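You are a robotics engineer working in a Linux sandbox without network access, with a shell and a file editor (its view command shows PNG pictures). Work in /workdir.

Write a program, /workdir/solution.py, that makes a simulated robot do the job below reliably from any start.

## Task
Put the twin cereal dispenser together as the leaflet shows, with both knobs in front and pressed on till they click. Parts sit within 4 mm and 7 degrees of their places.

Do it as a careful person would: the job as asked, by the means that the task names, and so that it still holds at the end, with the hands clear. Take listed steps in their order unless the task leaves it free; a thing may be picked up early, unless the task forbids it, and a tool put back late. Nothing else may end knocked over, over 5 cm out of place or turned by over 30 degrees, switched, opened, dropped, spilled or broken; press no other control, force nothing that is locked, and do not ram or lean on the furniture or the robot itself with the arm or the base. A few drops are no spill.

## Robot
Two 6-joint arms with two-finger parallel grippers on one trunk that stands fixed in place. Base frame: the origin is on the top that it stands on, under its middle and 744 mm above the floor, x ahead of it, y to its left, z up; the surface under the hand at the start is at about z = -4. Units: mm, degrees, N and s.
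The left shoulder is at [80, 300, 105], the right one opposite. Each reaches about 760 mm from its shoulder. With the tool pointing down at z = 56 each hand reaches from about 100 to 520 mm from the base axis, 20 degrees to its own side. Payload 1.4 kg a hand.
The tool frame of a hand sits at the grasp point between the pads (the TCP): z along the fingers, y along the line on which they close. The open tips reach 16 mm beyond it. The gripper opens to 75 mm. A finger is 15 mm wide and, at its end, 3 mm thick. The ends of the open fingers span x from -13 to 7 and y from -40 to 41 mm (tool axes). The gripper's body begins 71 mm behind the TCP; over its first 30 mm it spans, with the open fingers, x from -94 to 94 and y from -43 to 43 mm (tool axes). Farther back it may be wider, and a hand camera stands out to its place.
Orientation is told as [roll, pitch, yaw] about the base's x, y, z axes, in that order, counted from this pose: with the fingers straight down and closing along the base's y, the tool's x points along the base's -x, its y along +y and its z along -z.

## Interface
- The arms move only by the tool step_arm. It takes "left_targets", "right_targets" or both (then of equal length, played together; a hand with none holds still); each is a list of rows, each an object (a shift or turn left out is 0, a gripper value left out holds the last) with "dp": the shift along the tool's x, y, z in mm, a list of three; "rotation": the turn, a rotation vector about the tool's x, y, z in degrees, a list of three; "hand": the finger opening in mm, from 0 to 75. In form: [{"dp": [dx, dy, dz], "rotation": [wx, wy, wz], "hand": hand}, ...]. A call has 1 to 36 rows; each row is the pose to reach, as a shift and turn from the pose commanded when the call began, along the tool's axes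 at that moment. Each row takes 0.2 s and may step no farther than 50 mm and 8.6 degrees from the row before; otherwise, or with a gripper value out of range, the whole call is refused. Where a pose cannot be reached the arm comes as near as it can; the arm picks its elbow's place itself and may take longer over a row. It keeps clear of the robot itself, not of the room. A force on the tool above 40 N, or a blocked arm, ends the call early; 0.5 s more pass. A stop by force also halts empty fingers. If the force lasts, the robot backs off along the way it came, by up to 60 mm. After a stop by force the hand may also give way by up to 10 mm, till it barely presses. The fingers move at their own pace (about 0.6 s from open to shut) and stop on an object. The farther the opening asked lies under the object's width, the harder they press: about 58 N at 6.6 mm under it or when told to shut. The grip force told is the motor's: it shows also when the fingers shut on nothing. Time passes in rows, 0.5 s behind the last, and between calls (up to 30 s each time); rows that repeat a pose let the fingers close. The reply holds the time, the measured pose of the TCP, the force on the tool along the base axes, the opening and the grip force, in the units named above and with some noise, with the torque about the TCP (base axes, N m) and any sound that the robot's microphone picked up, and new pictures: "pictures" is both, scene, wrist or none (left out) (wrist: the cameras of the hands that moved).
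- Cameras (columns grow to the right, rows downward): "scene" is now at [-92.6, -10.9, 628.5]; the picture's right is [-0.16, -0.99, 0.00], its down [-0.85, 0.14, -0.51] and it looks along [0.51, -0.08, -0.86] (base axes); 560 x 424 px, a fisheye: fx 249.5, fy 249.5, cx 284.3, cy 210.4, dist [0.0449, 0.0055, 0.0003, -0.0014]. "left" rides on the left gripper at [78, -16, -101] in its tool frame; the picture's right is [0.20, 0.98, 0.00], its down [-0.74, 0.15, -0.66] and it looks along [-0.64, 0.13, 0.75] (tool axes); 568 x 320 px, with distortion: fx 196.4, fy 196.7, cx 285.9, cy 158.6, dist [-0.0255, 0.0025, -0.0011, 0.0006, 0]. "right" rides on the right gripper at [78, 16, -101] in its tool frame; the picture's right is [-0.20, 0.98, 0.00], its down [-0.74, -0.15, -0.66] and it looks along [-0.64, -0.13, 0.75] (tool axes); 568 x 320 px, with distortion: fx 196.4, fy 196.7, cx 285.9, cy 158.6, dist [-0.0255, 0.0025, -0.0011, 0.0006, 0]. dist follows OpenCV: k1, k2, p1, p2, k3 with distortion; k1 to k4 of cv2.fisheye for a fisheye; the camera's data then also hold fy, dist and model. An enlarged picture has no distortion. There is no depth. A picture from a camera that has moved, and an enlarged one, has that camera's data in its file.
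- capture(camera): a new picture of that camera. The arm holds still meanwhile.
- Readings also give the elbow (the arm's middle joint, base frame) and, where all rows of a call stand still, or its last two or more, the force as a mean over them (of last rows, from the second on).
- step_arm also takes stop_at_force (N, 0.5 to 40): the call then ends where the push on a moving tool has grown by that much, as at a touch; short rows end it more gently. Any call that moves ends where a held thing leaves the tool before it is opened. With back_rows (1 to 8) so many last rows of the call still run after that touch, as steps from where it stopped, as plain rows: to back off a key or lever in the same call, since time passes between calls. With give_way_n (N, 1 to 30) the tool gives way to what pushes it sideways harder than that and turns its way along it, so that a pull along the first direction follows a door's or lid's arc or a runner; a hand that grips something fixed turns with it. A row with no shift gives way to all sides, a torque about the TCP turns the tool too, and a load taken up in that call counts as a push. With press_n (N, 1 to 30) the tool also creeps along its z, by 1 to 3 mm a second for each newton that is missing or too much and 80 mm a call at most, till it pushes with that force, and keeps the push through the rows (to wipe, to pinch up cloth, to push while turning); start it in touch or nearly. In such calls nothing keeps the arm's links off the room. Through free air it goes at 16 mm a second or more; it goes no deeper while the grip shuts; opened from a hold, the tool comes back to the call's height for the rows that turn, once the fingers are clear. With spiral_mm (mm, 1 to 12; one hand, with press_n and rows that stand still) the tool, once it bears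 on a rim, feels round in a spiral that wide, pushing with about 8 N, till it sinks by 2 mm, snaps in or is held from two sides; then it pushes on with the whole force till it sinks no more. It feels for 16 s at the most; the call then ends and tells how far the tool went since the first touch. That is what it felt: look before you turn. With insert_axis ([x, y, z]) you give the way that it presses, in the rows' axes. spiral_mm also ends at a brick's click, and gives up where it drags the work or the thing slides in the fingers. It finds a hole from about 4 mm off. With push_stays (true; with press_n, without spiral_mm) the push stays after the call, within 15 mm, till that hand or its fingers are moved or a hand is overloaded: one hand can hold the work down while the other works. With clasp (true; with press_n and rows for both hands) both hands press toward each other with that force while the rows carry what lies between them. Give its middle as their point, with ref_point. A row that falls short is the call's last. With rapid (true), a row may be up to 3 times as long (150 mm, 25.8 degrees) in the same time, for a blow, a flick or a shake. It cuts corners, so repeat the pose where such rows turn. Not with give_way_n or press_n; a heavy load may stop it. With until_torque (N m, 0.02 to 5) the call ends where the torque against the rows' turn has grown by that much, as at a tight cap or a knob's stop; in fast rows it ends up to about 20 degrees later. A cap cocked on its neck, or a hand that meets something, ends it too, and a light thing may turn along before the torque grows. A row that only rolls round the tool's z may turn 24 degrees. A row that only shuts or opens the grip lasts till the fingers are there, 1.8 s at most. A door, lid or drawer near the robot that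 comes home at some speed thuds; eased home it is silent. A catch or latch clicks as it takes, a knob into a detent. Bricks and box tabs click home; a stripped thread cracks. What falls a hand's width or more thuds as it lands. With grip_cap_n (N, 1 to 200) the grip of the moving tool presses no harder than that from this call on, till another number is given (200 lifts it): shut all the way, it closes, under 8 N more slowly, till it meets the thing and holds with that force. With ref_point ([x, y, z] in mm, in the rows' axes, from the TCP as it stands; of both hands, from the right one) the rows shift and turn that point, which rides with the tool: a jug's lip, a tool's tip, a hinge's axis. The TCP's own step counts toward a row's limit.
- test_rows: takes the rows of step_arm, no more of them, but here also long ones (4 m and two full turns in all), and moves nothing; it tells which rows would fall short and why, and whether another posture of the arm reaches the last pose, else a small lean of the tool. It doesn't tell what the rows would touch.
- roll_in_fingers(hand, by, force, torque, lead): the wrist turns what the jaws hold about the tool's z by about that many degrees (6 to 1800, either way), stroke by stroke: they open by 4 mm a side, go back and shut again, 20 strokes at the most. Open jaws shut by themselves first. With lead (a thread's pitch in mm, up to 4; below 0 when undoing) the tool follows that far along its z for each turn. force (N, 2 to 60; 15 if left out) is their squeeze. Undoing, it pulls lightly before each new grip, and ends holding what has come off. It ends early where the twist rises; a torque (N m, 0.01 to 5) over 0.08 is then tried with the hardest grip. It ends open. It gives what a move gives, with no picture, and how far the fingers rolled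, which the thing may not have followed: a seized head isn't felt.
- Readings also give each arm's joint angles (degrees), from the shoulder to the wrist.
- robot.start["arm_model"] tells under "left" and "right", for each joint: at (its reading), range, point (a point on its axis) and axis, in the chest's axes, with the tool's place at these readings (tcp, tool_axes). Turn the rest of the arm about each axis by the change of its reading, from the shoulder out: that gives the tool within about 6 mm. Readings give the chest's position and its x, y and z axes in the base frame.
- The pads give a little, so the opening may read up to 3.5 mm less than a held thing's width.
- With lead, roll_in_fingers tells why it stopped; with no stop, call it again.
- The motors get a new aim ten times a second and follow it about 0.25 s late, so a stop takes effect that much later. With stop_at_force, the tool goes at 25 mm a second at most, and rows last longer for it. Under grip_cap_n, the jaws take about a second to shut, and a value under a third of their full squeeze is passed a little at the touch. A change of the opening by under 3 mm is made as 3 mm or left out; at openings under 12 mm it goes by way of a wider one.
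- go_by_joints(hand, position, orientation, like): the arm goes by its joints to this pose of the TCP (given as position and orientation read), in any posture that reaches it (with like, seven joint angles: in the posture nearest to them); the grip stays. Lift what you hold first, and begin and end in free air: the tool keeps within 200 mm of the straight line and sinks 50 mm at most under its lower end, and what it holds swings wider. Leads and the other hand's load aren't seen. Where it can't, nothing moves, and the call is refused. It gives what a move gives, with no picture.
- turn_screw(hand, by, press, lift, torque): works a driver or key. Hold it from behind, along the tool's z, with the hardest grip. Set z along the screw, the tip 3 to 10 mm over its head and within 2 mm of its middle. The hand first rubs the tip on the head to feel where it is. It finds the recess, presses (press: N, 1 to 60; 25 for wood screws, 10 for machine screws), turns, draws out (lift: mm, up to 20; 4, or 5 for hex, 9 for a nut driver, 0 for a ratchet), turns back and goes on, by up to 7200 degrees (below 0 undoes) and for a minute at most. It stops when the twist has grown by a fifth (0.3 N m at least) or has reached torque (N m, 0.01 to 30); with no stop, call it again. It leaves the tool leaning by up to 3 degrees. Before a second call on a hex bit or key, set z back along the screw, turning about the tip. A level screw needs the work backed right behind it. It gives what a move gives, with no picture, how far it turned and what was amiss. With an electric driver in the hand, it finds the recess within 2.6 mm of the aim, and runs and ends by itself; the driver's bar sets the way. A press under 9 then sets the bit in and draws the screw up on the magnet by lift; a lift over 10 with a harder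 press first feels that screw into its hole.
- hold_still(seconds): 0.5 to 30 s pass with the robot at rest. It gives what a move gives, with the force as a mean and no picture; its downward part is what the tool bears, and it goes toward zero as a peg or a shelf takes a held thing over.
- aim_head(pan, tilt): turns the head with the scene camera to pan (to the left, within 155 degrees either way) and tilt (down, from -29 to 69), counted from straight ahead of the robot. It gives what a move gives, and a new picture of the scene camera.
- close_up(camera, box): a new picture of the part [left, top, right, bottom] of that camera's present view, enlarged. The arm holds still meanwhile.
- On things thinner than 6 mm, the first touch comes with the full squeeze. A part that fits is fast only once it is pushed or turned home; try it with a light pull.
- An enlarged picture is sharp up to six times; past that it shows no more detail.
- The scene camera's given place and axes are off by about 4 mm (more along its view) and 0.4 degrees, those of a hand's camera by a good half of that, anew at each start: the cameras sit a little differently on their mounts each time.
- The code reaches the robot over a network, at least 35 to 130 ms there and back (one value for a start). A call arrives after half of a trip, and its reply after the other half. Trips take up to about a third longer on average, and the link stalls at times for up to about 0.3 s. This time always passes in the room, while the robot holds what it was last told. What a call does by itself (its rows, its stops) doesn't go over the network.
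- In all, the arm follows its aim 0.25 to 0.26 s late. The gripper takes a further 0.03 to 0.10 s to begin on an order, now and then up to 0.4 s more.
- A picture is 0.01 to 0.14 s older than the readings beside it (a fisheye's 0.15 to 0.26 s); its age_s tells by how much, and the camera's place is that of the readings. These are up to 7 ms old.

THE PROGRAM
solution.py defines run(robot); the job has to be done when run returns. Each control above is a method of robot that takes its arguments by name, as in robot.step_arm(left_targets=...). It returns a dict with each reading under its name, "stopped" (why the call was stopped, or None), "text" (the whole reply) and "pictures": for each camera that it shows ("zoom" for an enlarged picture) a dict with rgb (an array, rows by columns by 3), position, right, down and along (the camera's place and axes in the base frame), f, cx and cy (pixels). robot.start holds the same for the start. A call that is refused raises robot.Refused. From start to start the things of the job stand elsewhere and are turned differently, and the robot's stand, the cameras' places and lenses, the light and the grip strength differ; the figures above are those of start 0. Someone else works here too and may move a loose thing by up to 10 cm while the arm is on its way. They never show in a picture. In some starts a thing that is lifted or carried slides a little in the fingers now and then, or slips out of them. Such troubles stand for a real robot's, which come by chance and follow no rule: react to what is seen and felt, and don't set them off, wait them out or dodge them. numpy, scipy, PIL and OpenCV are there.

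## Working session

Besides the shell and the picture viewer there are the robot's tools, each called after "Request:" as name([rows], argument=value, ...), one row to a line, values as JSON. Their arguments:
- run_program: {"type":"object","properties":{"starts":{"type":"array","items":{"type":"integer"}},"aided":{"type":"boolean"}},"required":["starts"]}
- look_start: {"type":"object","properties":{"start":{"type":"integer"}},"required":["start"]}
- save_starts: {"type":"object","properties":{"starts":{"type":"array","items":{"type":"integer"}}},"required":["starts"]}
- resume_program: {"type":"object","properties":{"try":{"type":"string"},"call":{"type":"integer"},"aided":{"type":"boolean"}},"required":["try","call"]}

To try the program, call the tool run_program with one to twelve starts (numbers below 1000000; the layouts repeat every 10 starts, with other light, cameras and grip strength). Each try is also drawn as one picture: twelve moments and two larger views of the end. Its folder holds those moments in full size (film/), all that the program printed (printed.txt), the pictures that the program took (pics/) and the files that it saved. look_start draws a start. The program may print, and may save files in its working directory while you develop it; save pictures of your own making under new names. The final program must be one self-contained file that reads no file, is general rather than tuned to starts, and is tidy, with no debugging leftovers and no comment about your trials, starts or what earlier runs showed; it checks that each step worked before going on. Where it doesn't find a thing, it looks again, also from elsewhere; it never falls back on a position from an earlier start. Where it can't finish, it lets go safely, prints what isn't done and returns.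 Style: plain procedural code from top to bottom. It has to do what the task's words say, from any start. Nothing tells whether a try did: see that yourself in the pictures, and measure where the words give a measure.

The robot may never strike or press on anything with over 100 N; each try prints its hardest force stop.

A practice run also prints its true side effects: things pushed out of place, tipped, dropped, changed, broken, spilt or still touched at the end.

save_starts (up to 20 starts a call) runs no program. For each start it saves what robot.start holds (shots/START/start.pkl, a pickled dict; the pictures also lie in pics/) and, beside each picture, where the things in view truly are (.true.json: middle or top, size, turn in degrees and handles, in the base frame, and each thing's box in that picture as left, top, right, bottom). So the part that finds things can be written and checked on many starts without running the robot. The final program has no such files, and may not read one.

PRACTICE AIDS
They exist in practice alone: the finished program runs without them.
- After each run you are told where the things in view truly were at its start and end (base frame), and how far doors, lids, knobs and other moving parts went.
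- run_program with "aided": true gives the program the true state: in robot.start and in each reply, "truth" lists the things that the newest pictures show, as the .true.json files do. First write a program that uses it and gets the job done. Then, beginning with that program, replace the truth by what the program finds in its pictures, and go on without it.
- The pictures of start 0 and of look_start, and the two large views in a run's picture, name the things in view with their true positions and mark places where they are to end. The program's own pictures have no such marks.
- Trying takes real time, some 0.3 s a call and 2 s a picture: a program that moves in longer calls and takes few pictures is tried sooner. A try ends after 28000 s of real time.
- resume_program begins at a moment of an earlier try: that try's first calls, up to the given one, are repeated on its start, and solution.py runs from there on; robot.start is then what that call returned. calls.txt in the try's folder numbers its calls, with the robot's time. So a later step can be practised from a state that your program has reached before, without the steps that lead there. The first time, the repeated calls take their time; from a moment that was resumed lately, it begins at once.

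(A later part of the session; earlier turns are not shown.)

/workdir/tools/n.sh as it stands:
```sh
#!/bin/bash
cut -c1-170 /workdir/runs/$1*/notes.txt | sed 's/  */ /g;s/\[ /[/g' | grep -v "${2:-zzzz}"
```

Request:
run_program(starts=[102,106,107,108,110,113,115,119,125,129], aided=true)

```text
start 102: the program ran to its end; ended at 1416 s after 2898 calls; force stops 0; side effects: none; picture: runs/017_start102/film.png
truly, at the start (base frame, mm): dispenser stand middle [383.0, 61.0, 48.0], turned -96.0 degrees; dispenser chute middle [233.0, 219.0, 22.0], turned -79.0 degrees; paddle wheel middle [359.0, 329.0, 12.0], turned -69.0 degrees; cereal hopper middle [528.0, 256.0, 66.0], turned -116.0 degrees; hopper lid middle [548.0, 442.0, 8.0], turned -130.0 degrees; dispenser chute middle [189.0, -77.0, 22.0], turned -110.0 degrees; paddle wheel middle [154.0, -149.0, 12.0], turned -103.0 degrees; cereal hopper middle [363.0, -174.0, 66.0], turned -116.0 degrees; hopper lid middle [314.0, -322.0, 8.0], turned -101.0 degrees; dispenser knob middle [350.0, 422.0, 8.0], turned -102.0 degrees; dispenser knob middle [114.0, -204.0, 8.0], turned -94.0 degrees; oatmeal box middle [637.0, -375.0, 76.0], turned -105.0 degrees; oatmeal box middle [598.0, -520.0, 76.0], turned -105.0 degrees; cereal dispenser leaflet middle [741.0, 307.0, 124.0], turned -102.0 degrees
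truly, at the end (base frame, mm): dispenser stand middle [383.0, 61.0, 48.0], turned -96.0 degrees; dispenser chute middle [382.0, 125.0, 117.0], turned -97.0 degrees; paddle wheel middle [376.0, 126.0, 131.0], turned -98.0 degrees; cereal hopper middle [528.0, 256.0, 66.0], turned -116.0 degrees; hopper lid middle [548.0, 442.0, 8.0], turned -130.0 degrees; dispenser chute middle [369.0, -1.0, 117.0], turned -96.0 degrees; paddle wheel middle [361.0, -1.0, 131.0], turned -96.0 degrees; cereal hopper middle [363.0, -174.0, 66.0], turned -116.0 degrees; hopper lid middle [314.0, -322.0, 8.0], turned -101.0 degrees; dispenser knob middle [336.0, 131.0, 131.0], turned -98.0 degrees; dispenser knob middle [114.0, -204.0, 8.0], turned -94.0 degrees
Trying again: a knob is not where it was.
Trying again: the left arm stopped: out of reach.
Trying again: the right arm stopped: out of reach.
Trying again: the right arm stopped: out of reach.
Trying again: the right arm stopped: out of reach.
Trying again: the right arm stopped: out of reach.
Trying again: the right arm stopped: out of reach.
Trying again: the right arm stopped: out of reach.
Trying again: the right arm stopped: out of reach.
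Trying again: the right arm stopped: out of reach.
Trying again: the right arm stopped: out of reach.
Not done: the knobs, hoppers, lids, as a knob could not be seated.

start 106: the program ran to its end; ended at 1062 s after 682 calls; force stops 0; side effects: none; picture: runs/017_start106/film.png
truly, at the start (base frame, mm): dispenser stand middle [410.0, 60.0, 47.0], turned -103.0 degrees; dispenser chute middle [289.0, 212.0, 21.0], turned -133.0 degrees; paddle wheel middle [229.0, 370.0, 11.0], turned -110.0 degrees; cereal hopper middle [465.0, 280.0, 65.0], turned -95.0 degrees; hopper lid middle [524.0, 464.0, 7.0], turned -108.0 degrees; dispenser chute middle [186.0, -85.0, 21.0], turned -55.0 degrees; paddle wheel middle [281.0, -162.0, 11.0], turned -124.0 degrees; cereal hopper middle [430.0, -169.0, 65.0], turned -110.0 degrees; hopper lid middle [339.0, -338.0, 7.0], turned -78.0 degrees; dispenser knob middle [381.0, 493.0, 6.0], turned -105.0 degrees; dispenser knob middle [173.0, -264.0, 6.0], turned -98.0 degrees; oatmeal box middle [668.0, -346.0, 75.0], turned -101.0 degrees; oatmeal box middle [639.0, -493.0, 75.0], turned -101.0 degrees; cereal dispenser leaflet middle [700.0, 330.0, 123.0], turned -103.0 degrees
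truly, at the end (base frame, mm): dispenser stand middle [410.0, 60.0, 47.0], turned -103.0 degrees; dispenser chute middle [418.0, 124.0, 116.0], turned -103.0 degrees; paddle wheel middle [411.0, 125.0, 130.0], turned -104.0 degrees; cereal hopper middle [418.0, 124.0, 214.0], turned -103.0 degrees; hopper lid middle [418.0, 125.0, 299.0], turned 167.0 degrees; dispenser chute middle [388.0, 0.0, 116.0], turned 77.0 degrees; paddle wheel middle [382.0, 2.0, 130.0], turned -103.0 degrees; cereal hopper middle [389.0, 0.0, 214.0], turned -104.0 degrees; hopper lid middle [388.0, 1.0, 299.0], turned -14.0 degrees; dispenser knob middle [373.0, 135.0, 130.0], turned -104.0 degrees; dispenser knob middle [343.0, 11.0, 130.0], turned -103.0 degrees

start 107: the program ran to its end; ended at 1188 s after 795 calls; force stops 0; side effects: none; picture: runs/017_start107/film.png
truly, at the start (base frame, mm): dispenser stand middle [382.0, 61.0, 52.0], turned -104.0 degrees; dispenser chute middle [201.0, 240.0, 27.0], turned -132.0 degrees; paddle wheel middle [318.0, 347.0, 16.0], turned -98.0 degrees; cereal hopper middle [446.0, 271.0, 71.0], turned -103.0 degrees; hopper lid middle [475.0, 455.0, 12.0], turned -111.0 degrees; dispenser chute middle [230.0, -123.0, 27.0], turned -50.0 degrees; paddle wheel middle [211.0, -215.0, 16.0], turned -84.0 degrees; cereal hopper middle [430.0, -174.0, 71.0], turned -109.0 degrees; hopper lid middle [394.0, -357.0, 12.0], turned -122.0 degrees; dispenser knob middle [368.0, 426.0, 12.0], turned -92.0 degrees; dispenser knob middle [224.0, -306.0, 12.0], turned -125.0 degrees; oatmeal box middle [666.0, -344.0, 81.0], turned -99.0 degrees; oatmeal box middle [643.0, -492.0, 81.0], turned -99.0 degrees
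truly, at the end (base frame, mm): dispenser stand middle [382.0, 61.0, 52.0], turned -104.0 degrees; dispenser chute middle [391.0, 125.0, 122.0], turned -104.0 degrees; paddle wheel middle [385.0, 127.0, 135.0], turned -104.0 degrees; cereal hopper middle [391.0, 126.0, 220.0], turned -103.0 degrees; hopper lid middle [392.0, 126.0, 304.0], turned 167.0 degrees; dispenser chute middle [360.0, 1.0, 122.0], turned -104.0 degrees; paddle wheel middle [354.0, 3.0, 135.0], turned -104.0 degrees; cereal hopper middle [360.0, 2.0, 220.0], turned -104.0 degrees; hopper lid middle [360.0, 2.0, 304.0], turned -104.0 degrees; dispenser knob middle [346.0, 137.0, 135.0], turned -104.0 degrees; dispenser knob middle [315.0, 13.0, 135.0], turned -104.0 degrees

start 108: the program ran to its end; ended at 1115 s after 781 calls; force stops 0; side effects: none; picture: runs/017_start108/film.png
truly, at the start (base frame, mm): dispenser stand middle [380.0, 36.0, 54.0], turned -100.0 degrees; dispenser chute middle [357.0, 251.0, 28.0], turned -123.0 degrees; paddle wheel middle [225.0, 333.0, 18.0], turned -94.0 degrees; cereal hopper middle [497.0, 258.0, 72.0], turned -111.0 degrees; hopper lid middle [533.0, 425.0, 14.0], turned -94.0 degrees; dispenser chute middle [323.0, -166.0, 28.0], turned -121.0 degrees; paddle wheel middle [138.0, -113.0, 18.0], turned -115.0 degrees; cereal hopper middle [463.0, -211.0, 72.0], turned -108.0 degrees; hopper lid middle [286.0, -360.0, 14.0], turned -132.0 degrees; dispenser knob middle [425.0, 466.0, 14.0], turned -68.0 degrees; dispenser knob middle [233.0, -224.0, 14.0], turned -77.0 degrees; oatmeal box middle [623.0, -393.0, 82.0], turned -105.0 degrees; oatmeal box middle [584.0, -538.0, 82.0], turned -105.0 degrees
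truly, at the end (base frame, mm): dispenser stand middle [380.0, 36.0, 54.0], turned -100.0 degrees; dispenser chute middle [384.0, 101.0, 123.0], turned -100.0 degrees; paddle wheel middle [378.0, 102.0, 137.0], turned -101.0 degrees; cereal hopper middle [384.0, 101.0, 221.0], turned -101.0 degrees; hopper lid middle [385.0, 102.0, 306.0], turned -101.0 degrees; dispenser chute middle [362.0, -25.0, 123.0], turned -100.0 degrees; paddle wheel middle [356.0, -24.0, 137.0], turned -100.0 degrees; cereal hopper middle [362.0, -25.0, 221.0], turned -100.0 degrees; hopper lid middle [362.0, -24.0, 306.0], turned -100.0 degrees; dispenser knob middle [339.0, 110.0, 137.0], turned -101.0 degrees; dispenser knob middle [316.0, -17.0, 137.0], turned -100.0 degrees
Trying again: the right arm stopped: out of reach.
Trying again: the right arm stopped: out of reach.
Trying again: the right arm stopped: out of reach.
Trying again: the right arm stopped: out of reach.

start 110: the program ran to its end; ended at 2348 s after 4275 calls; force stops 0; side effects: none; picture: runs/017_start110/film.png
truly, at the start (base frame, mm): dispenser stand middle [381.0, 75.0, 51.0], turned -99.0 degrees; dispenser chute middle [241.0, 307.0, 26.0], turned -138.0 degrees; paddle wheel middle [259.0, 401.0, 15.0], turned -76.0 degrees; cereal hopper middle [442.0, 312.0, 70.0], turned -94.0 degrees; hopper lid middle [459.0, 490.0, 11.0], turned -101.0 degrees; dispenser chute middle [140.0, 16.0, 26.0], turned -61.0 degrees; paddle wheel middle [222.0, -106.0, 15.0], turned -116.0 degrees; cereal hopper middle [389.0, -148.0, 70.0], turned -110.0 degrees; hopper lid middle [394.0, -343.0, 11.0], turned -85.0 degrees; dispenser knob middle [306.0, 492.0, 11.0], turned -114.0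 degrees; dispenser knob middle [233.0, -220.0, 11.0], turned -130.0 degrees; oatmeal box middle [639.0, -340.0, 80.0], turned -102.0 degrees; oatmeal box middle [609.0, -487.0, 80.0], turned -102.0 degrees; cereal dispenser leaflet middle [694.0, 391.0, 127.0], turned -100.0 degrees
truly, at the end (base frame, mm): dispenser stand middle [287.0, 76.0, 51.0], turned -93.0 degrees; dispenser chute middle [283.0, 141.0, 121.0], turned -93.0 degrees; paddle wheel middle [275.0, 141.0, 135.0], turned -93.0 degrees; cereal hopper middle [442.0, 312.0, 70.0], turned -94.0 degrees; hopper lid middle [459.0, 490.0, 11.0], turned -101.0 degrees; dispenser chute middle [276.0, 13.0, 121.0], turned 87.0 degrees; paddle wheel middle [270.0, 14.0, 135.0], turned -94.0 degrees; cereal hopper middle [389.0, -148.0, 70.0], turned -110.0 degrees; hopper lid middle [394.0, -343.0, 11.0], turned -85.0 degrees; dispenser knob middle [230.0, 17.0, 135.0], turned -94.0 degrees; dispenser knob middle [267.0, -154.0, 11.0], turned 52.0 degrees
Looking again: the stand is not where it was.
Looking again: the stand is not where it was.
Trying again: the left arm stopped: stopped in row 9 (left hand): the held thing left the tool; the commanded pose is now the measured one.
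Trying again: a knob lies so that no hand can take it.
Trying again: a knob lies so that no hand can take it.
Trying again: a knob is not where it was.
Trying again: a knob lies so that no hand can take it.
Trying again: a knob lies so that no hand can take it.
Trying again: a knob is not where it was.
Trying again: a knob is not where it was.
Trying again: a knob lies so that no hand can take it.
Trying again: a knob is not where it was.
Trying again: a knob is not where it was.
Not done: the knobs, hoppers, lids, as a knob could not be seated.
46 25s WRONG knob [233.0, -220.0, 11.0] [ 65.45 236.79   0.     0.     0.   -61.56]
96 110s WRONG stand [381.0, 75.0, 51.0] [-93.   -13.44   0.     0.     0.     6.34]
96 110s WRONG knob [233.0, -220.0, 11.0] [-404.32  591.59    0.      0.      0.     16.23]
128 144s WRONG stand [381.0, 75.0, 51.0] [-90.72 -11.2    0.     0.     0.     6.04]

start 113: the program ran to its end; ended at 962 s after 667 calls; force stops 0; side effects: none; picture: runs/017_start113/film.png
truly, at the start (base frame, mm): dispenser stand middle [412.0, 86.0, 52.0], turned -93.0 degrees; dispenser chute middle [219.0, 258.0, 26.0], turned -70.0 degrees; paddle wheel middle [206.0, 374.0, 16.0], turned -62.0 degrees; cereal hopper middle [428.0, 330.0, 70.0], turned -82.0 degrees; hopper lid middle [411.0, 514.0, 12.0], turned -100.0 degrees; dispenser chute middle [185.0, -42.0, 26.0], turned -92.0 degrees; paddle wheel middle [247.0, -131.0, 16.0], turned -61.0 degrees; cereal hopper middle [390.0, -141.0, 70.0], turned -97.0 degrees; hopper lid middle [440.0, -295.0, 12.0], turned -115.0 degrees; dispenser knob middle [315.0, 370.0, 12.0], turned -84.0 degrees; dispenser knob middle [319.0, -311.0, 12.0], turned -67.0 degrees; oatmeal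 box middle [704.0, -270.0, 80.0], turned -91.0 degrees; oatmeal box middle [702.0, -420.0, 80.0], turned -91.0 degrees; cereal dispenser leaflet middle [657.0, 467.0, 128.0], turned -94.0 degrees
truly, at the end (base frame, mm): dispenser stand middle [412.0, 86.0, 52.0], turned -93.0 degrees; dispenser chute middle [408.0, 151.0, 121.0], turned -93.0 degrees; paddle wheel middle [402.0, 152.0, 135.0], turned -93.0 degrees; cereal hopper middle [408.0, 152.0, 219.0], turned -93.0 degrees; hopper lid middle [409.0, 152.0, 304.0], turned 178.0 degrees; dispenser chute middle [402.0, 24.0, 121.0], turned -93.0 degrees; paddle wheel middle [396.0, 24.0, 135.0], turned -93.0 degrees; cereal hopper middle [403.0, 24.0, 219.0], turned -93.0 degrees; hopper lid middle [402.0, 24.0, 304.0], turned -93.0 degrees; dispenser knob middle [362.0, 154.0, 135.0], turned -93.0 degrees; dispenser knob middle [356.0, 26.0, 135.0], turned -93.0 degrees

start 115: the simulator could not run this start; take another

start 119: the simulator could not run this start; take another

start 125: the program ran to its end; ended at 1204 s after 1052 calls; force stops 0; side effects: none; picture: runs/017_start125/film.png
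truly, at the start (base frame, mm): dispenser stand middle [399.0, 96.0, 51.0], turned -77.0 degrees; dispenser chute middle [170.0, 224.0, 25.0], turned -108.0 degrees; paddle wheel middle [203.0, 334.0, 15.0], turned -88.0 degrees; cereal hopper middle [386.0, 322.0, 69.0], turned -82.0 degrees; hopper lid middle [359.0, 466.0, 11.0], turned -59.0 degrees; dispenser chute middle [246.0, -1.0, 25.0], turned -104.0 degrees; paddle wheel middle [243.0, -167.0, 15.0], turned -64.0 degrees; cereal hopper middle [450.0, -134.0, 69.0], turned -77.0 degrees; hopper lid middle [529.0, -263.0, 11.0], turned -74.0 degrees; dispenser knob middle [182.0, 461.0, 10.0], turned -92.0 degrees; dispenser knob middle [265.0, -244.0, 10.0], turned -79.0 degrees; cereal dispenser leaflet middle [580.0, 472.0, 127.0], turned -77.0 degrees; oatmeal box middle [763.0, -218.0, 79.0], turned -81.0 degrees; oatmeal box middle [787.0, -366.0, 79.0], turned -81.0 degrees
truly, at the end (base frame, mm): dispenser stand middle [399.0, 96.0, 51.0], turned -77.0 degrees; dispenser chute middle [377.0, 157.0, 120.0], turned -77.0 degrees; paddle wheel middle [371.0, 156.0, 134.0], turned -77.0 degrees; cereal hopper middle [377.0, 158.0, 218.0], turned -77.0 degrees; hopper lid middle [377.0, 159.0, 303.0], turned -77.0 degrees; dispenser chute middle [407.0, 32.0, 120.0], turned -76.0 degrees; paddle wheel middle [401.0, 30.0, 134.0], turned -76.0 degrees; cereal hopper middle [407.0, 32.0, 218.0], turned -76.0 degrees; hopper lid middle [407.0, 33.0, 303.0], turned -76.0 degrees; dispenser knob middle [332.0, 147.0, 134.0], turned -77.0 degrees; dispenser knob middle [362.0, 20.0, 134.0], turned -76.0 degrees
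Trying again: the left arm stopped: out of reach.
Trying again: a wheel is not where it was.
Trying again: a wheel is not where it was.

start 129: the program ran to its end; ended at 218 s after 161 calls; force stops 0; side effects: none; picture: runs/017_start129/film.png
truly, at the start (base frame, mm): dispenser stand middle [391.0, 188.0, 56.0], turned -86.0 degrees; dispenser chute middle [161.0, 310.0, 30.0], turned -84.0 degrees; paddle wheel middle [223.0, 415.0, 20.0], turned -69.0 degrees; cereal hopper middle [377.0, 408.0, 74.0], turned -78.0 degrees; hopper lid middle [364.0, 608.0, 16.0], turned -128.0 degrees; dispenser chute middle [127.0, 39.0, 30.0], turned -61.0 degrees; paddle wheel middle [192.0, -97.0, 20.0], turned -89.0 degrees; cereal hopper middle [387.0, -34.0, 74.0], turned -85.0 degrees; hopper lid middle [365.0, -169.0, 16.0], turned -91.0 degrees; dispenser knob middle [188.0, 527.0, 16.0], turned -56.0 degrees; dispenser knob middle [266.0, -185.0, 16.0], turned -67.0 degrees; oatmeal box middle [694.0, -302.0, 84.0], turned -87.0 degrees; oatmeal box middle [685.0, -152.0, 84.0], turned -87.0 degrees; cereal dispenser leaflet middle [589.0, 461.0, 132.0], turned -81.0 degrees
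truly, at the end (base frame, mm): dispenser stand middle [391.0, 188.0, 56.0], turned -86.0 degrees; dispenser chute middle [161.0, 310.0, 30.0], turned -84.0 degrees; paddle wheel middle [223.0, 415.0, 20.0], turned -69.0 degrees; cereal hopper middle [377.0, 408.0, 74.0], turned -78.0 degrees; hopper lid middle [364.0, 608.0, 16.0], turned -128.0 degrees; dispenser chute middle [127.0, 39.0, 30.0], turned -61.0 degrees; paddle wheel middle [192.0, -97.0, 20.0], turned -89.0 degrees; cereal hopper middle [387.0, -34.0, 74.0], turned -85.0 degrees; hopper lid middle [365.0, -169.0, 16.0], turned -91.0 degrees; dispenser knob middle [188.0, 527.0, 16.0], turned -56.0 degrees; dispenser knob middle [266.0, -185.0, 16.0], turned -67.0 degrees
Looking again: the stand is not where it was.
Looking again: the stand is not where it was.
Looking again: the stand is not where it was.
Looking again: the stand is not where it was.
Not done: the chutes, wheels, knobs, hoppers, lids, as the stand could not be made out.
117 132s WRONG knob [188.0, 527.0, 16.0] [  14.92 -542.81    0.      0.      0.     62.09]
```

```bash
cd /workdir; tools/n.sh 017_start129 'best_fit' | head -24 | cut -c1-150; echo; tools/n.sh 017_start102 'best_fit\|CHECK\|press\|line_up' | grep -A40 -m1 'plan knob' | cut -c1-130; tools/n.sh 017_start102 | grep 'plan knob'
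```

```text
4 6s table 3.20 -104 -462 806
41 26s camfit [0.67 0.67 0.59 0.61 0.62 0.7 0.65 0.71 0.65 0.46 0.47] [0. -0. 0.66 -0.08 0.04 -0.13]
41 26s camfit [0.67 0.67 0.58 0.61 0.62 0.71 0.65 0.71 0.66 0.46 0.45] [-0. 0. -0.13 -0.01 0.01 -0.01]
41 26s camfit [0.67 0.67 0.58 0.61 0.62 0.71 0.65 0.71 0.66 0.46 0.45] [0. 0. -0. -0. 0. -0.]
41 26s camfit [0.67 0.67 0.58 0.61 0.62 0.71 0.65 0.71 0.66 0.46 0.45] [-0. 0. -0.01 -0. 0. 0. ]
43 60s camfit [0.73 0.74] [-2.44 -0.35 0.21 -0.01 -0.11 -0.12]
44 60s measure stand True 0.63 d [0. 0. 0. 0. 0. 0.] l[-0.2 5. 1.3 1.2 1.3 0.3]
44 60s measure stand True 0.63 d [0. 0. 0. 0. 0. 0.] l[0. 0. 0. 0. 0. 0.]
46 68s camfit [0.76 0.81] [0.13 -0.1 0.07 -0.01 -0.06 -0.1 ]
47 68s measure stand True 0.63 d [0. 0. 0. 0. 0. 0.] l[-3.5 -2.1 4.1 -0. -0.4 0.2]
47 68s measure stand True 0.63 d [0. 0. 0. 0. 0. 0.] l[-0. -0. 0. -0. -0. -0.]
50 79s camfit [0.81 0.84] [2.57 1.81 -3.46 -0.03 0.09 0.06]
51 79s measure stand False 0.00 d [0. 0. 0. 0. 0. 0.]
51 79s measure stand False 0.00 d [0. 0. 0. 0. 0. 0.]
51 79s SETBACK the stand is not where it was
76 80s camfit [0.67 0.67 0.59 0.65 0.59 0.69 0.64 0.71 0.65 0.45 0.42] [0. -0. 0.08 -0.11 0.06 -0.08]
76 80s camfit [0.66 0.67 0.59 0.65 0.59 0.69 0.64 0.71 0.66 0.45 0.42] [0. 0. -0.18 -0.01 0.01 -0. ]
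76 80s camfit [0.66 0.67 0.59 0.65 0.59 0.69 0.64 0.71 0.67 0.45 0.42] [-0. 0. -0.02 -0. 0. -0. ]
76 80s camfit [0.66 0.67 0.59 0.65 0.59 0.69 0.64 0.71 0.67 0.45 0.42] [0. 0. 0. -0. -0. 0.]
78 111s camfit [0.76 0.75] [0.06 0.02 -0.13 -0.03 -0.04 -0.05]
79 111s measure stand True 0.64 d [0. 0. 0. 0. 0. 0.] l[0.1 -0.3 -0.1 -0.2 0.2 0.1]
79 111s measure stand True 0.63 d [0. 0. 0. 0. 0. 0.] l[-0. -0. -0. -0. 0. -0.]
81 120s camfit [0.78 0.83] [0.05 -0.07 0.07 -0.03 -0.03 -0.04]
82 120s measure stand True 0.62 d [0. 0. 0. 0. 0. 0.] l[-0.4 1.1 0.2 -0. -0.1 0.1]

275 412s plan knob left 7.55 45.00 [356. 422.] [341. 131. 141.]
278 420s measure knob False 0.07 d [0. 0. 0. 0. 0. 0.]
279 422s gap 55.40 55.40
280 424s SETBACK a knob is not where it was
299 433s plan knob left 7.68 45.00 [434. 443.] [341. 131. 141.]
302 461s measure knob True 0.49 d [-0.7 0.4 0. 0. 0. -0.4] l[-2.6 0.6 0.3 0.6 -0.8 -0.5]
303 464s glide 1 [-1.22 -0.66 -2.04] sag [-0.01 -0.07 -0.42 0.36 0.01 0.06]
304 464s measure knob True 0.48 d [-1.1 0.1 0. 0. 0. 1.3] l[0.4 1.6 -0.1 -0.2 0. -0.1]
305 467s glide 1 [-0.01 -0.26 -0.42] sag [0.12 -0.08 -0.46 0.39 0.28 0.11]
306 467s measure knob True 0.49 d [0.6 0.3 0. 0. 0. 3.2] l[-0.3 -0.3 -0.9 0. -0. 0.1]
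307 468s gap 0 37.10
309 470s measure knob True 0.52 d [-0.8 -0.1 -0. -0.3 0.2 -0. ] l[0.5 -0.4 0.2 0.1 0.2 -0.1]
313 491s watching True [39. -18. 116. 35. -29. -23.]
316 491s measure knob True 0.49 d [2.4 0. -0.8 1.5 0.2 0. ] l[2.6 -1.3 0.8 0.1 0.1 1.1] r[1.4 1.6 0.7 0.1 0.4 -0.2]
317 494s glide 1 [0.9 -1.08 1.12] sag [-0.28 -0.46 0.1 -0.08 -0.37 -0.13]
320 494s measure knob True 0.53 d [0.2 0.1 0.1 -0.3 0.2 0. ] l[-0.2 0.4 -0.2 -0.1 -0.1 -0.1] r[-0.1 -0.3 -0.1 0.1 0. 0. ]
322 500s glide 2 [0.06 0.19 0.11] sag [-0.24 -0.44 -0.02 0.04 -0.14 -0.04]
325 500s measure knob True 0.50 d [0.1 0.2 -0.2 -0.6 -0.1 0. ] l[-0. -0.3 -0.1 0.1 -0. 0. ] r[0.1 0.1 -0. 0. 0. -0. ]
326 504s down knob [-0.35 -0.62 -0.74 0.08 0.42 -0.67] [-4.6 0.9 0.5]
329 504s measure knob True 0.50 d [-0. -0.1 0.1 0. -0.2 0. ] l[0. 0.1 -0.4 0. -0.1 0. ] r[0. 0.1 0. 0. 0. 0. ]
329 504s short 2.58
337 515s REPLY step_arm None {'heard': 'snap'}
340 520s gap 50.40 50.10
344 522s measure stand True 0.65 d [0.1 0.5 0. 0. 0. 0. ] l[-0.2 0.9 1.5 -0.3 0.1 -0.2] r[-0.2 0.1 0.1 0. -0. 0. ]
344 522s seated knob [-1.05 0.27 0.1 1.49 -0.12 0.29] 0.50 0.44
401 536s plan knob left -3.54 27.50 [117. -205.] [216. -110. 17.]
403 560s SETBACK the left arm stopped: out of reach
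464 573s plan knob right 1.12 10.00 [117. -205.] [155. -29. 17.]
465 592s SETBACK the right arm stopped: out of reach
533 602s plan knob right -5.17 5.00 [117. -205.] [211. -176. 17.]
534 626s SETBACK the right arm stopped: out of reach
754 636s plan knob right -11.81 7.50 [117. -205.] [234. -193. 17.]
755 720s SETBACK the right arm stopped: out of reach
945 729s plan knob right -10.55 7.50 [117. -205.] [233. 13. 17.]
946 799s SETBACK the right arm stopped: out of reach
1419 808s plan knob right -19.71 10.00 [117. -205.] [175. -177. 17.]
1420 958s SETBACK the right arm stopped: out of reach
2025 967s plan knob right -28.85 10.00 [117. -205.] [172. -58. 17.]
2026 1118s SETBACK the right arm stopped: out of reach
2239 1128s plan knob right -22.51 7.50 [117. -205.] [146. -110. 17.]
2240 1189s SETBACK the right arm stopped: out of reach
275 412s plan knob left 7.55 45.00 [356. 422.] [341. 131. 141.]
299 433s plan knob left 7.68 45.00 [434. 443.] [341. 131. 141.]
401 536s plan knob left -3.54 27.50 [117. -205.] [216. -110. 17.]
464 573s plan knob right 1.12 10.00 [117. -205.] [155. -29. 17.]
533 602s plan knob right -5.17 5.00 [117. -205.] [211. -176. 17.]
754 636s plan knob right -11.81 7.50 [117. -205.] [234. -193. 17.]
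945 729s plan knob right -10.55 7.50 [117. -205.] [233. 13. 17.]
1419 808s plan knob right -19.71 10.00 [117. -205.] [175. -177. 17.]
2025 967s plan knob right -28.85 10.00 [117. -205.] [172. -58. 17.]
2239 1128s plan knob right -22.51 7.50 [117. -205.] [146. -110. 17.]
2425 1198s plan knob right -26.13 7.50 [117. -205.] [197. -80. 17.]
2894 1267s plan knob right -30.27 7.50 [117. -205.] [201. -18. 17.]
```

```bash
cd /workdir && wc -l src/*.py && cat src/e_arm.py src/f_robot.py
```

```text
   63 src/a_geom.py
   72 src/b_shapes.py
   65 src/c_parts.py
  180 src/d_fit.py
   98 src/e_arm.py
  133 src/f_robot.py
  169 src/g_find.py
  215 src/h_plan.py
  147 src/i_move.py
  381 src/j_job.py
 1523 total

# ---------------------------------------------------------------- the arms

BASE = {'left': np.array([60.0, 300.0, 105.0]), 'right': np.array([60.0, -300.0, 105.0])}
OTHER = {'left': 'right', 'right': 'left'}
JOINT_AXES = (2, 1, 1, 1, 0, 2)
LINKS = np.array([[20, 0, 0], [0, 0, 264], [-60, 0, 245], [0, 0, 74], [0, 0, 0], [44, 0, 166.4]])
LIMITS = np.array([[-140, 140], [-88, 118], [14, 175], [-88, 88], [-88, 88], [-118, 118]], float)
MASSES = np.triu(np.ones((6, 7))) * [0, 0, 1.2, 1.0, 0, 0.5, 0.5]


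def link_poses(side, angles):
    """Poses of the six links, each at its joint, and of the tool; angles may be a batch."""
    angles = np.radians(angles)
    T, poses = pose(BASE[side]), []
    for k, axis in enumerate(JOINT_AXES):
        i, j = (axis + 1) % 3, (axis + 2) % 3
        turn = np.tile(np.eye(4), angles.shape[:-1] + (1, 1))
        turn[..., i, i] = turn[..., j, j] = np.cos(angles[..., k])
        turn[..., j, i], turn[..., i, j] = np.sin(angles[..., k]), -np.sin(angles[..., k])
        poses.append(T @ turn)
        T = poses[-1] @ pose(LINKS[k])
    return np.stack(poses + [T], axis=-3)


def forward(side, angles):
    return link_poses(side, angles)[..., 6, :, :]


def joint_axes(links):
    return np.stack([links[..., k, :3, axis] for k, axis in enumerate(JOINT_AXES)], axis=-2)


def joints_for(side, T):
    """Joint angles for a tool pose or a batch of them; beyond reach the elbow leaves its range."""
    R = T[..., :3, :3]
    wrist = T[..., :3, 3] - R @ LINKS[5] - BASE[side]
    heading = np.arctan2(wrist[..., 1], wrist[..., 0])
    c, s = np.cos(heading)[..., None], np.sin(heading)[..., None]
    ahead, aside = c * R[..., 0, :] + s * R[..., 1, :], c * R[..., 1, :] - s * R[..., 0, :]
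    pitch = np.arctan2(ahead[..., 2], R[..., 2, 2]) % (2 * np.pi)
    out = norm(wrist[..., :2], axis=-1) - LINKS[0, 0] - LINKS[3, 2] * np.sin(pitch)
    up = wrist[..., 2] - LINKS[3, 2] * np.cos(pitch)
    upper, fore = norm(LINKS[1]), norm(LINKS[2])
    bend = np.arccos(np.clip((out ** 2 + up ** 2 - upper ** 2 - fore ** 2) / (2 * upper * fore), -1, 1))
    shoulder = np.arctan2(out, up) - np.arctan2(fore * np.sin(bend), upper + fore * np.cos(bend))
    elbow = bend - np.arctan2(LINKS[2, 0], LINKS[2, 2])
    return np.degrees(np.stack([heading, shoulder, elbow, pitch - shoulder - elbow,
                                -np.arcsin(np.clip(aside[..., 2], -1, 1)),
                                np.arctan2(aside[..., 0], aside[..., 1])], axis=-1))


def joint_room(angles):
    """Degrees left to the nearest joint limit; a straight elbow and a wrist over the base count as limits."""
    room = np.minimum(angles - LIMITS[:, 0], LIMITS[:, 1] - angles).min(-1)
    pitches = np.radians(np.cumsum(angles[..., 1:4], axis=-1))
    wrist_ahead = LINKS[0, 0] + np.sin(pitches) @ LINKS[1:4, 2] + np.cos(pitches) @ LINKS[1:4, 0]
    return np.min([room, (angles[..., 2] - 20) / 2, (wrist_ahead - 50) / 3], axis=0)


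def true_pose(side, errors, angles):
    """The tool's pose for motor angles, given errors of base, joint zeros, joint flex and tool."""
    links = link_poses(side, angles)
    origins = links[..., :3, 3]
    levers = MASSES @ origins - MASSES.sum(1)[:, None] * origins[..., :6, :]
    moments = np.cross(levers, joint_axes(links))[..., 2] / [1, 1000, 600, 150, 80, 30]
    return pose(errors[:3]) @ moved(forward(side, angles + errors[3:9] + errors[9:15] * moments), errors[15:])


def motor_angles(arm, postures, rounds=5):
    """What the motors read when the arm truly has these postures."""
    angles = postures
    for _ in range(rounds):
        angles = angles + postures - joints_for(arm['side'], true_pose(arm['side'], arm['errors'], angles))
    return angles


def finger_shape(sign):
    levels = [box(xs, ys, (z,)) for xs, ys, z in (
        ((-6.1, 5.4), (0, 2.8), 14.5), ((-26.8, 6.8), (0, 6.45), -12.6), ((-53, 6.8), (2.1, 18.7), -42),
        ((-94, 8), (3, 29), -60), ((-94, 8), (3, 29), -73))]
    bodies = [np.vstack(part) * [1, sign, 1] for part in (levels[:2], levels[1:3], levels[2:])]
    return dict(make_shape(bodies, 2), grown=1.0)


def palm_shape(side):
    camera = box((-11, 11), (-13, 13), (-11, 11)) @ rot([0, 40, 0]) + [88, -18 if side == 'left' else 18, -108]
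    bodies = [np.vstack([camera, [-15, 0, -120]]), box((-95, 10), (-49, 49), (-96, -72)),
              box((-95, -74), (-17, 17), (-121, -96)), np.vstack([ring(32, -96, 8), ring(32, -205, 8)]) - [44, 0, 0]]
    return dict(make_shape(bodies, 6, clear=(0,)), grown=3.0)


def link_shapes():
    motor = np.vstack([ring(34, -36, 12), ring(34, 36, 12)])[:, [0, 2, 1]]
    bodies = [[np.vstack([ring(38, -105, 12), ring(38, -30, 12)]), motor + LINKS[0]], [np.vstack([motor, motor + LINKS[1]])],
              [box((-90, 33), (-40, 40), (-33, 33)), box((-90, -30), (-35, 35), (0, 275))],
              [box((-32, 32), (-35, 35), (-30, 60)), box((-110, -20), (-33, 33), (40, 110))]]
    return [dict(make_shape(link, 10), grown=8.0) for link in bodies]

# ---------------------------------------------------------------- readings and pictures

ERROR_SPREAD = np.r_[15, 15, 15, 1.2, 1.2, 1.8, 3, 2, 3, [1.0] * 6, 1.5, 1.5, 1.5, 0.3, 0.3, 0.3]
ERROR_DRIFT = np.r_[0.7, 0.7, 0.7, [0.25] * 6, [0.0] * 6, 0.3, 0.3, 0.3, 0.05, 0.05, 0.05]
TIP_ERROR = 7.0
SEEN = 0.3


class Setback(Exception):
    """A step did not work out."""


def make_arm(side):
    hand = make_frame(np.eye(4), None, palm_shape(side))
    return {'side': side, 'hand': hand, 'fingers': [make_frame(np.eye(4), hand, finger_shape(s)) for s in (1, -1)],
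            'links': [make_frame(np.eye(4), None, shape) for shape in link_shapes()],
            'errors': np.zeros(len(ERROR_SPREAD)), 'doubt': np.diag(ERROR_SPREAD ** 2), 'looked_at': np.zeros(6),
            'sag': np.zeros(6), 'adrift': True, 'load': None}


def make_thing(kind, T, parent=None):
    return dict(make_frame(T, parent, SHAPES[kind]), kind=kind)


def make_job(robot):
    trunk = [box((-100, 45), (-45, 45), (0, 700))] + [box((18, 100), (y - 108, y + 108), (0, 5)) for _, y, _ in BASE.values()]
    job = {'robot': robot, 'arms': {side: make_arm(side) for side in BASE}, 'stand': make_thing('stand', np.eye(4)), 'things': [],
           'fixtures': [make_frame(np.eye(4), None, make_shape([body], 50)) for body in trunk],
           'cameras': {}, 'heard': '', 'tried': [], 'doubtful': [], 'dropped': [], 'dice': np.random.default_rng(1)}
    take_readings(job, robot.start)
    for name, picture in robot.start['pictures'].items():
        camera = make_frame(told_pose(picture))
        if name in BASE:
            attach(camera, job['arms'][name]['hand'])
        job['cameras'][name] = make_view(picture, camera)
    for arm in job['arms'].values():
        spread = hand_spread(arm)
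        learn_errors(arm, np.linalg.inv(np.linalg.inv(spread @ spread.T) + np.diag([1, 1, 1, 0, 0, 0]) / TIP_ERROR ** 2))
        arm['command'] = arm['angles']
    return job


def place_arm(arm):
    arm['hand']['T'] = true_pose(arm['side'], arm['errors'], arm['angles'])
    arm['posture'] = joints_for(arm['side'], arm['hand']['T'])
    for finger, sign in zip(arm['fingers'], (1, -1)):
        finger['T'] = pose([0, sign * arm['gap'] / 2, 0])
    for link, T in zip(arm['links'], link_poses(arm['side'], arm['posture'])):
        link['T'] = T


def take_readings(job, reply):
    for side, arm in job['arms'].items():
        if side + '_position' in reply:
            turn = Rotation.from_euler('xyz', reply[side + '_orientation'], degrees=True).as_matrix() @ DOWN
            arm.update(angles=joints_for(side, pose(reply[side + '_position'], turn)),
                       gap=reply[side + '_finger_gap'], force=np.array(reply[side + '_wrist_force']))
            place_arm(arm)


def call(job, control, **arguments):
    reply = getattr(job['robot'], control)(**arguments)
    take_readings(job, reply)
    job['heard'] += str(reply.get('heard', ''))
    return reply


def limbs(arm):
    return arm['links'] + [arm['hand']] + arm['fingers']


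def everything(job):
    return job['things'] + [frame for arm in job['arms'].values() for frame in limbs(arm)]


def middle(frame):
    return apply(where(frame), frame['shape']['surface'].mean(0))


def extent(frame, margin):
    """Corners of a box round a frame's shape, in the world."""
    corners = frame['shape']['corners']
    return apply(where(frame), box(*zip(corners.min(0) - margin, corners.max(0) + margin)))


def take_view(job, name, points=None):
    """A new picture of a camera, enlarged round the points where these are given and in view."""
    wide = job['cameras'][name]
    if points is not None:
        pixels = np.clip(project(wide, points), 0, wide['size'])
        if np.ptp(pixels, axis=0).min() > 12 and np.ptp(pixels, axis=0).max() < 280:
            reply = call(job, 'close_up', camera=name, box=np.r_[pixels.min(0), pixels.max(0)].tolist())
            return make_view(reply['pictures']['zoom'], wide['camera'])
    return make_view(call(job, 'capture', camera=name)['pictures'][name], wide['camera'])


def hand_spread(arm):
    """How far the hand may be from where the arm's errors, as known so far, put it."""
    way = min(1.0, 0.03 + norm(arm['angles'] - arm['looked_at']) / 25)
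    arm.update(doubt=arm['doubt'] + way * np.diag(ERROR_DRIFT ** 2), looked_at=arm['angles'])
    nudged = [true_pose(arm['side'], errors, arm['angles']) for errors in arm['errors'] + 0.01 * np.eye(len(ERROR_SPREAD))]
    arm['rates'] = np.array([offset(arm['hand']['T'], T) * 100 for T in nudged]).T
    return np.linalg.cholesky(arm['rates'] @ arm['doubt'] @ arm['rates'].T)


def learn_errors(arm, covariance):
    """A Kalman step that takes the hand's pose as seen over into the arm's errors."""
    expected = arm['rates'] @ arm['doubt'] @ arm['rates'].T
    gain = arm['doubt'] @ arm['rates'].T @ np.linalg.inv(expected)
    for _ in range(3):
        arm['errors'] += gain @ offset(true_pose(arm['side'], arm['errors'], arm['angles']), arm['hand']['T'])
    arm['doubt'] -= gain @ (expected - covariance) @ gain.T


def measure(job, views, subjects, tries=90, enough=SEEN):
    """Fits the subjects, each (thing, spread), and the hands that took the views.

    Tells whether the first subject was seen; if it was not, nothing is changed.
    """
    arms = [arm for arm in job['arms'].values() if any(view['camera']['parent'] is arm['hand'] for view in views)]
    free = [(arm['hand'], hand_spread(arm)) for arm in arms] + subjects
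    before = [frame['T'] for frame, _ in free]
    things = [subjects[0][0]] + [thing for thing in job['things'] if thing is not subjects[0][0]]
    found, covariances = fit(views, things, free, everything(job), tries)
    if found[0] < enough:
        for (frame, _), T in zip(free, before):
            frame['T'] = T
        return False
    for arm, covariance in zip(arms, covariances):
        learn_errors(arm, covariance)
        place_arm(arm)
    return True
```

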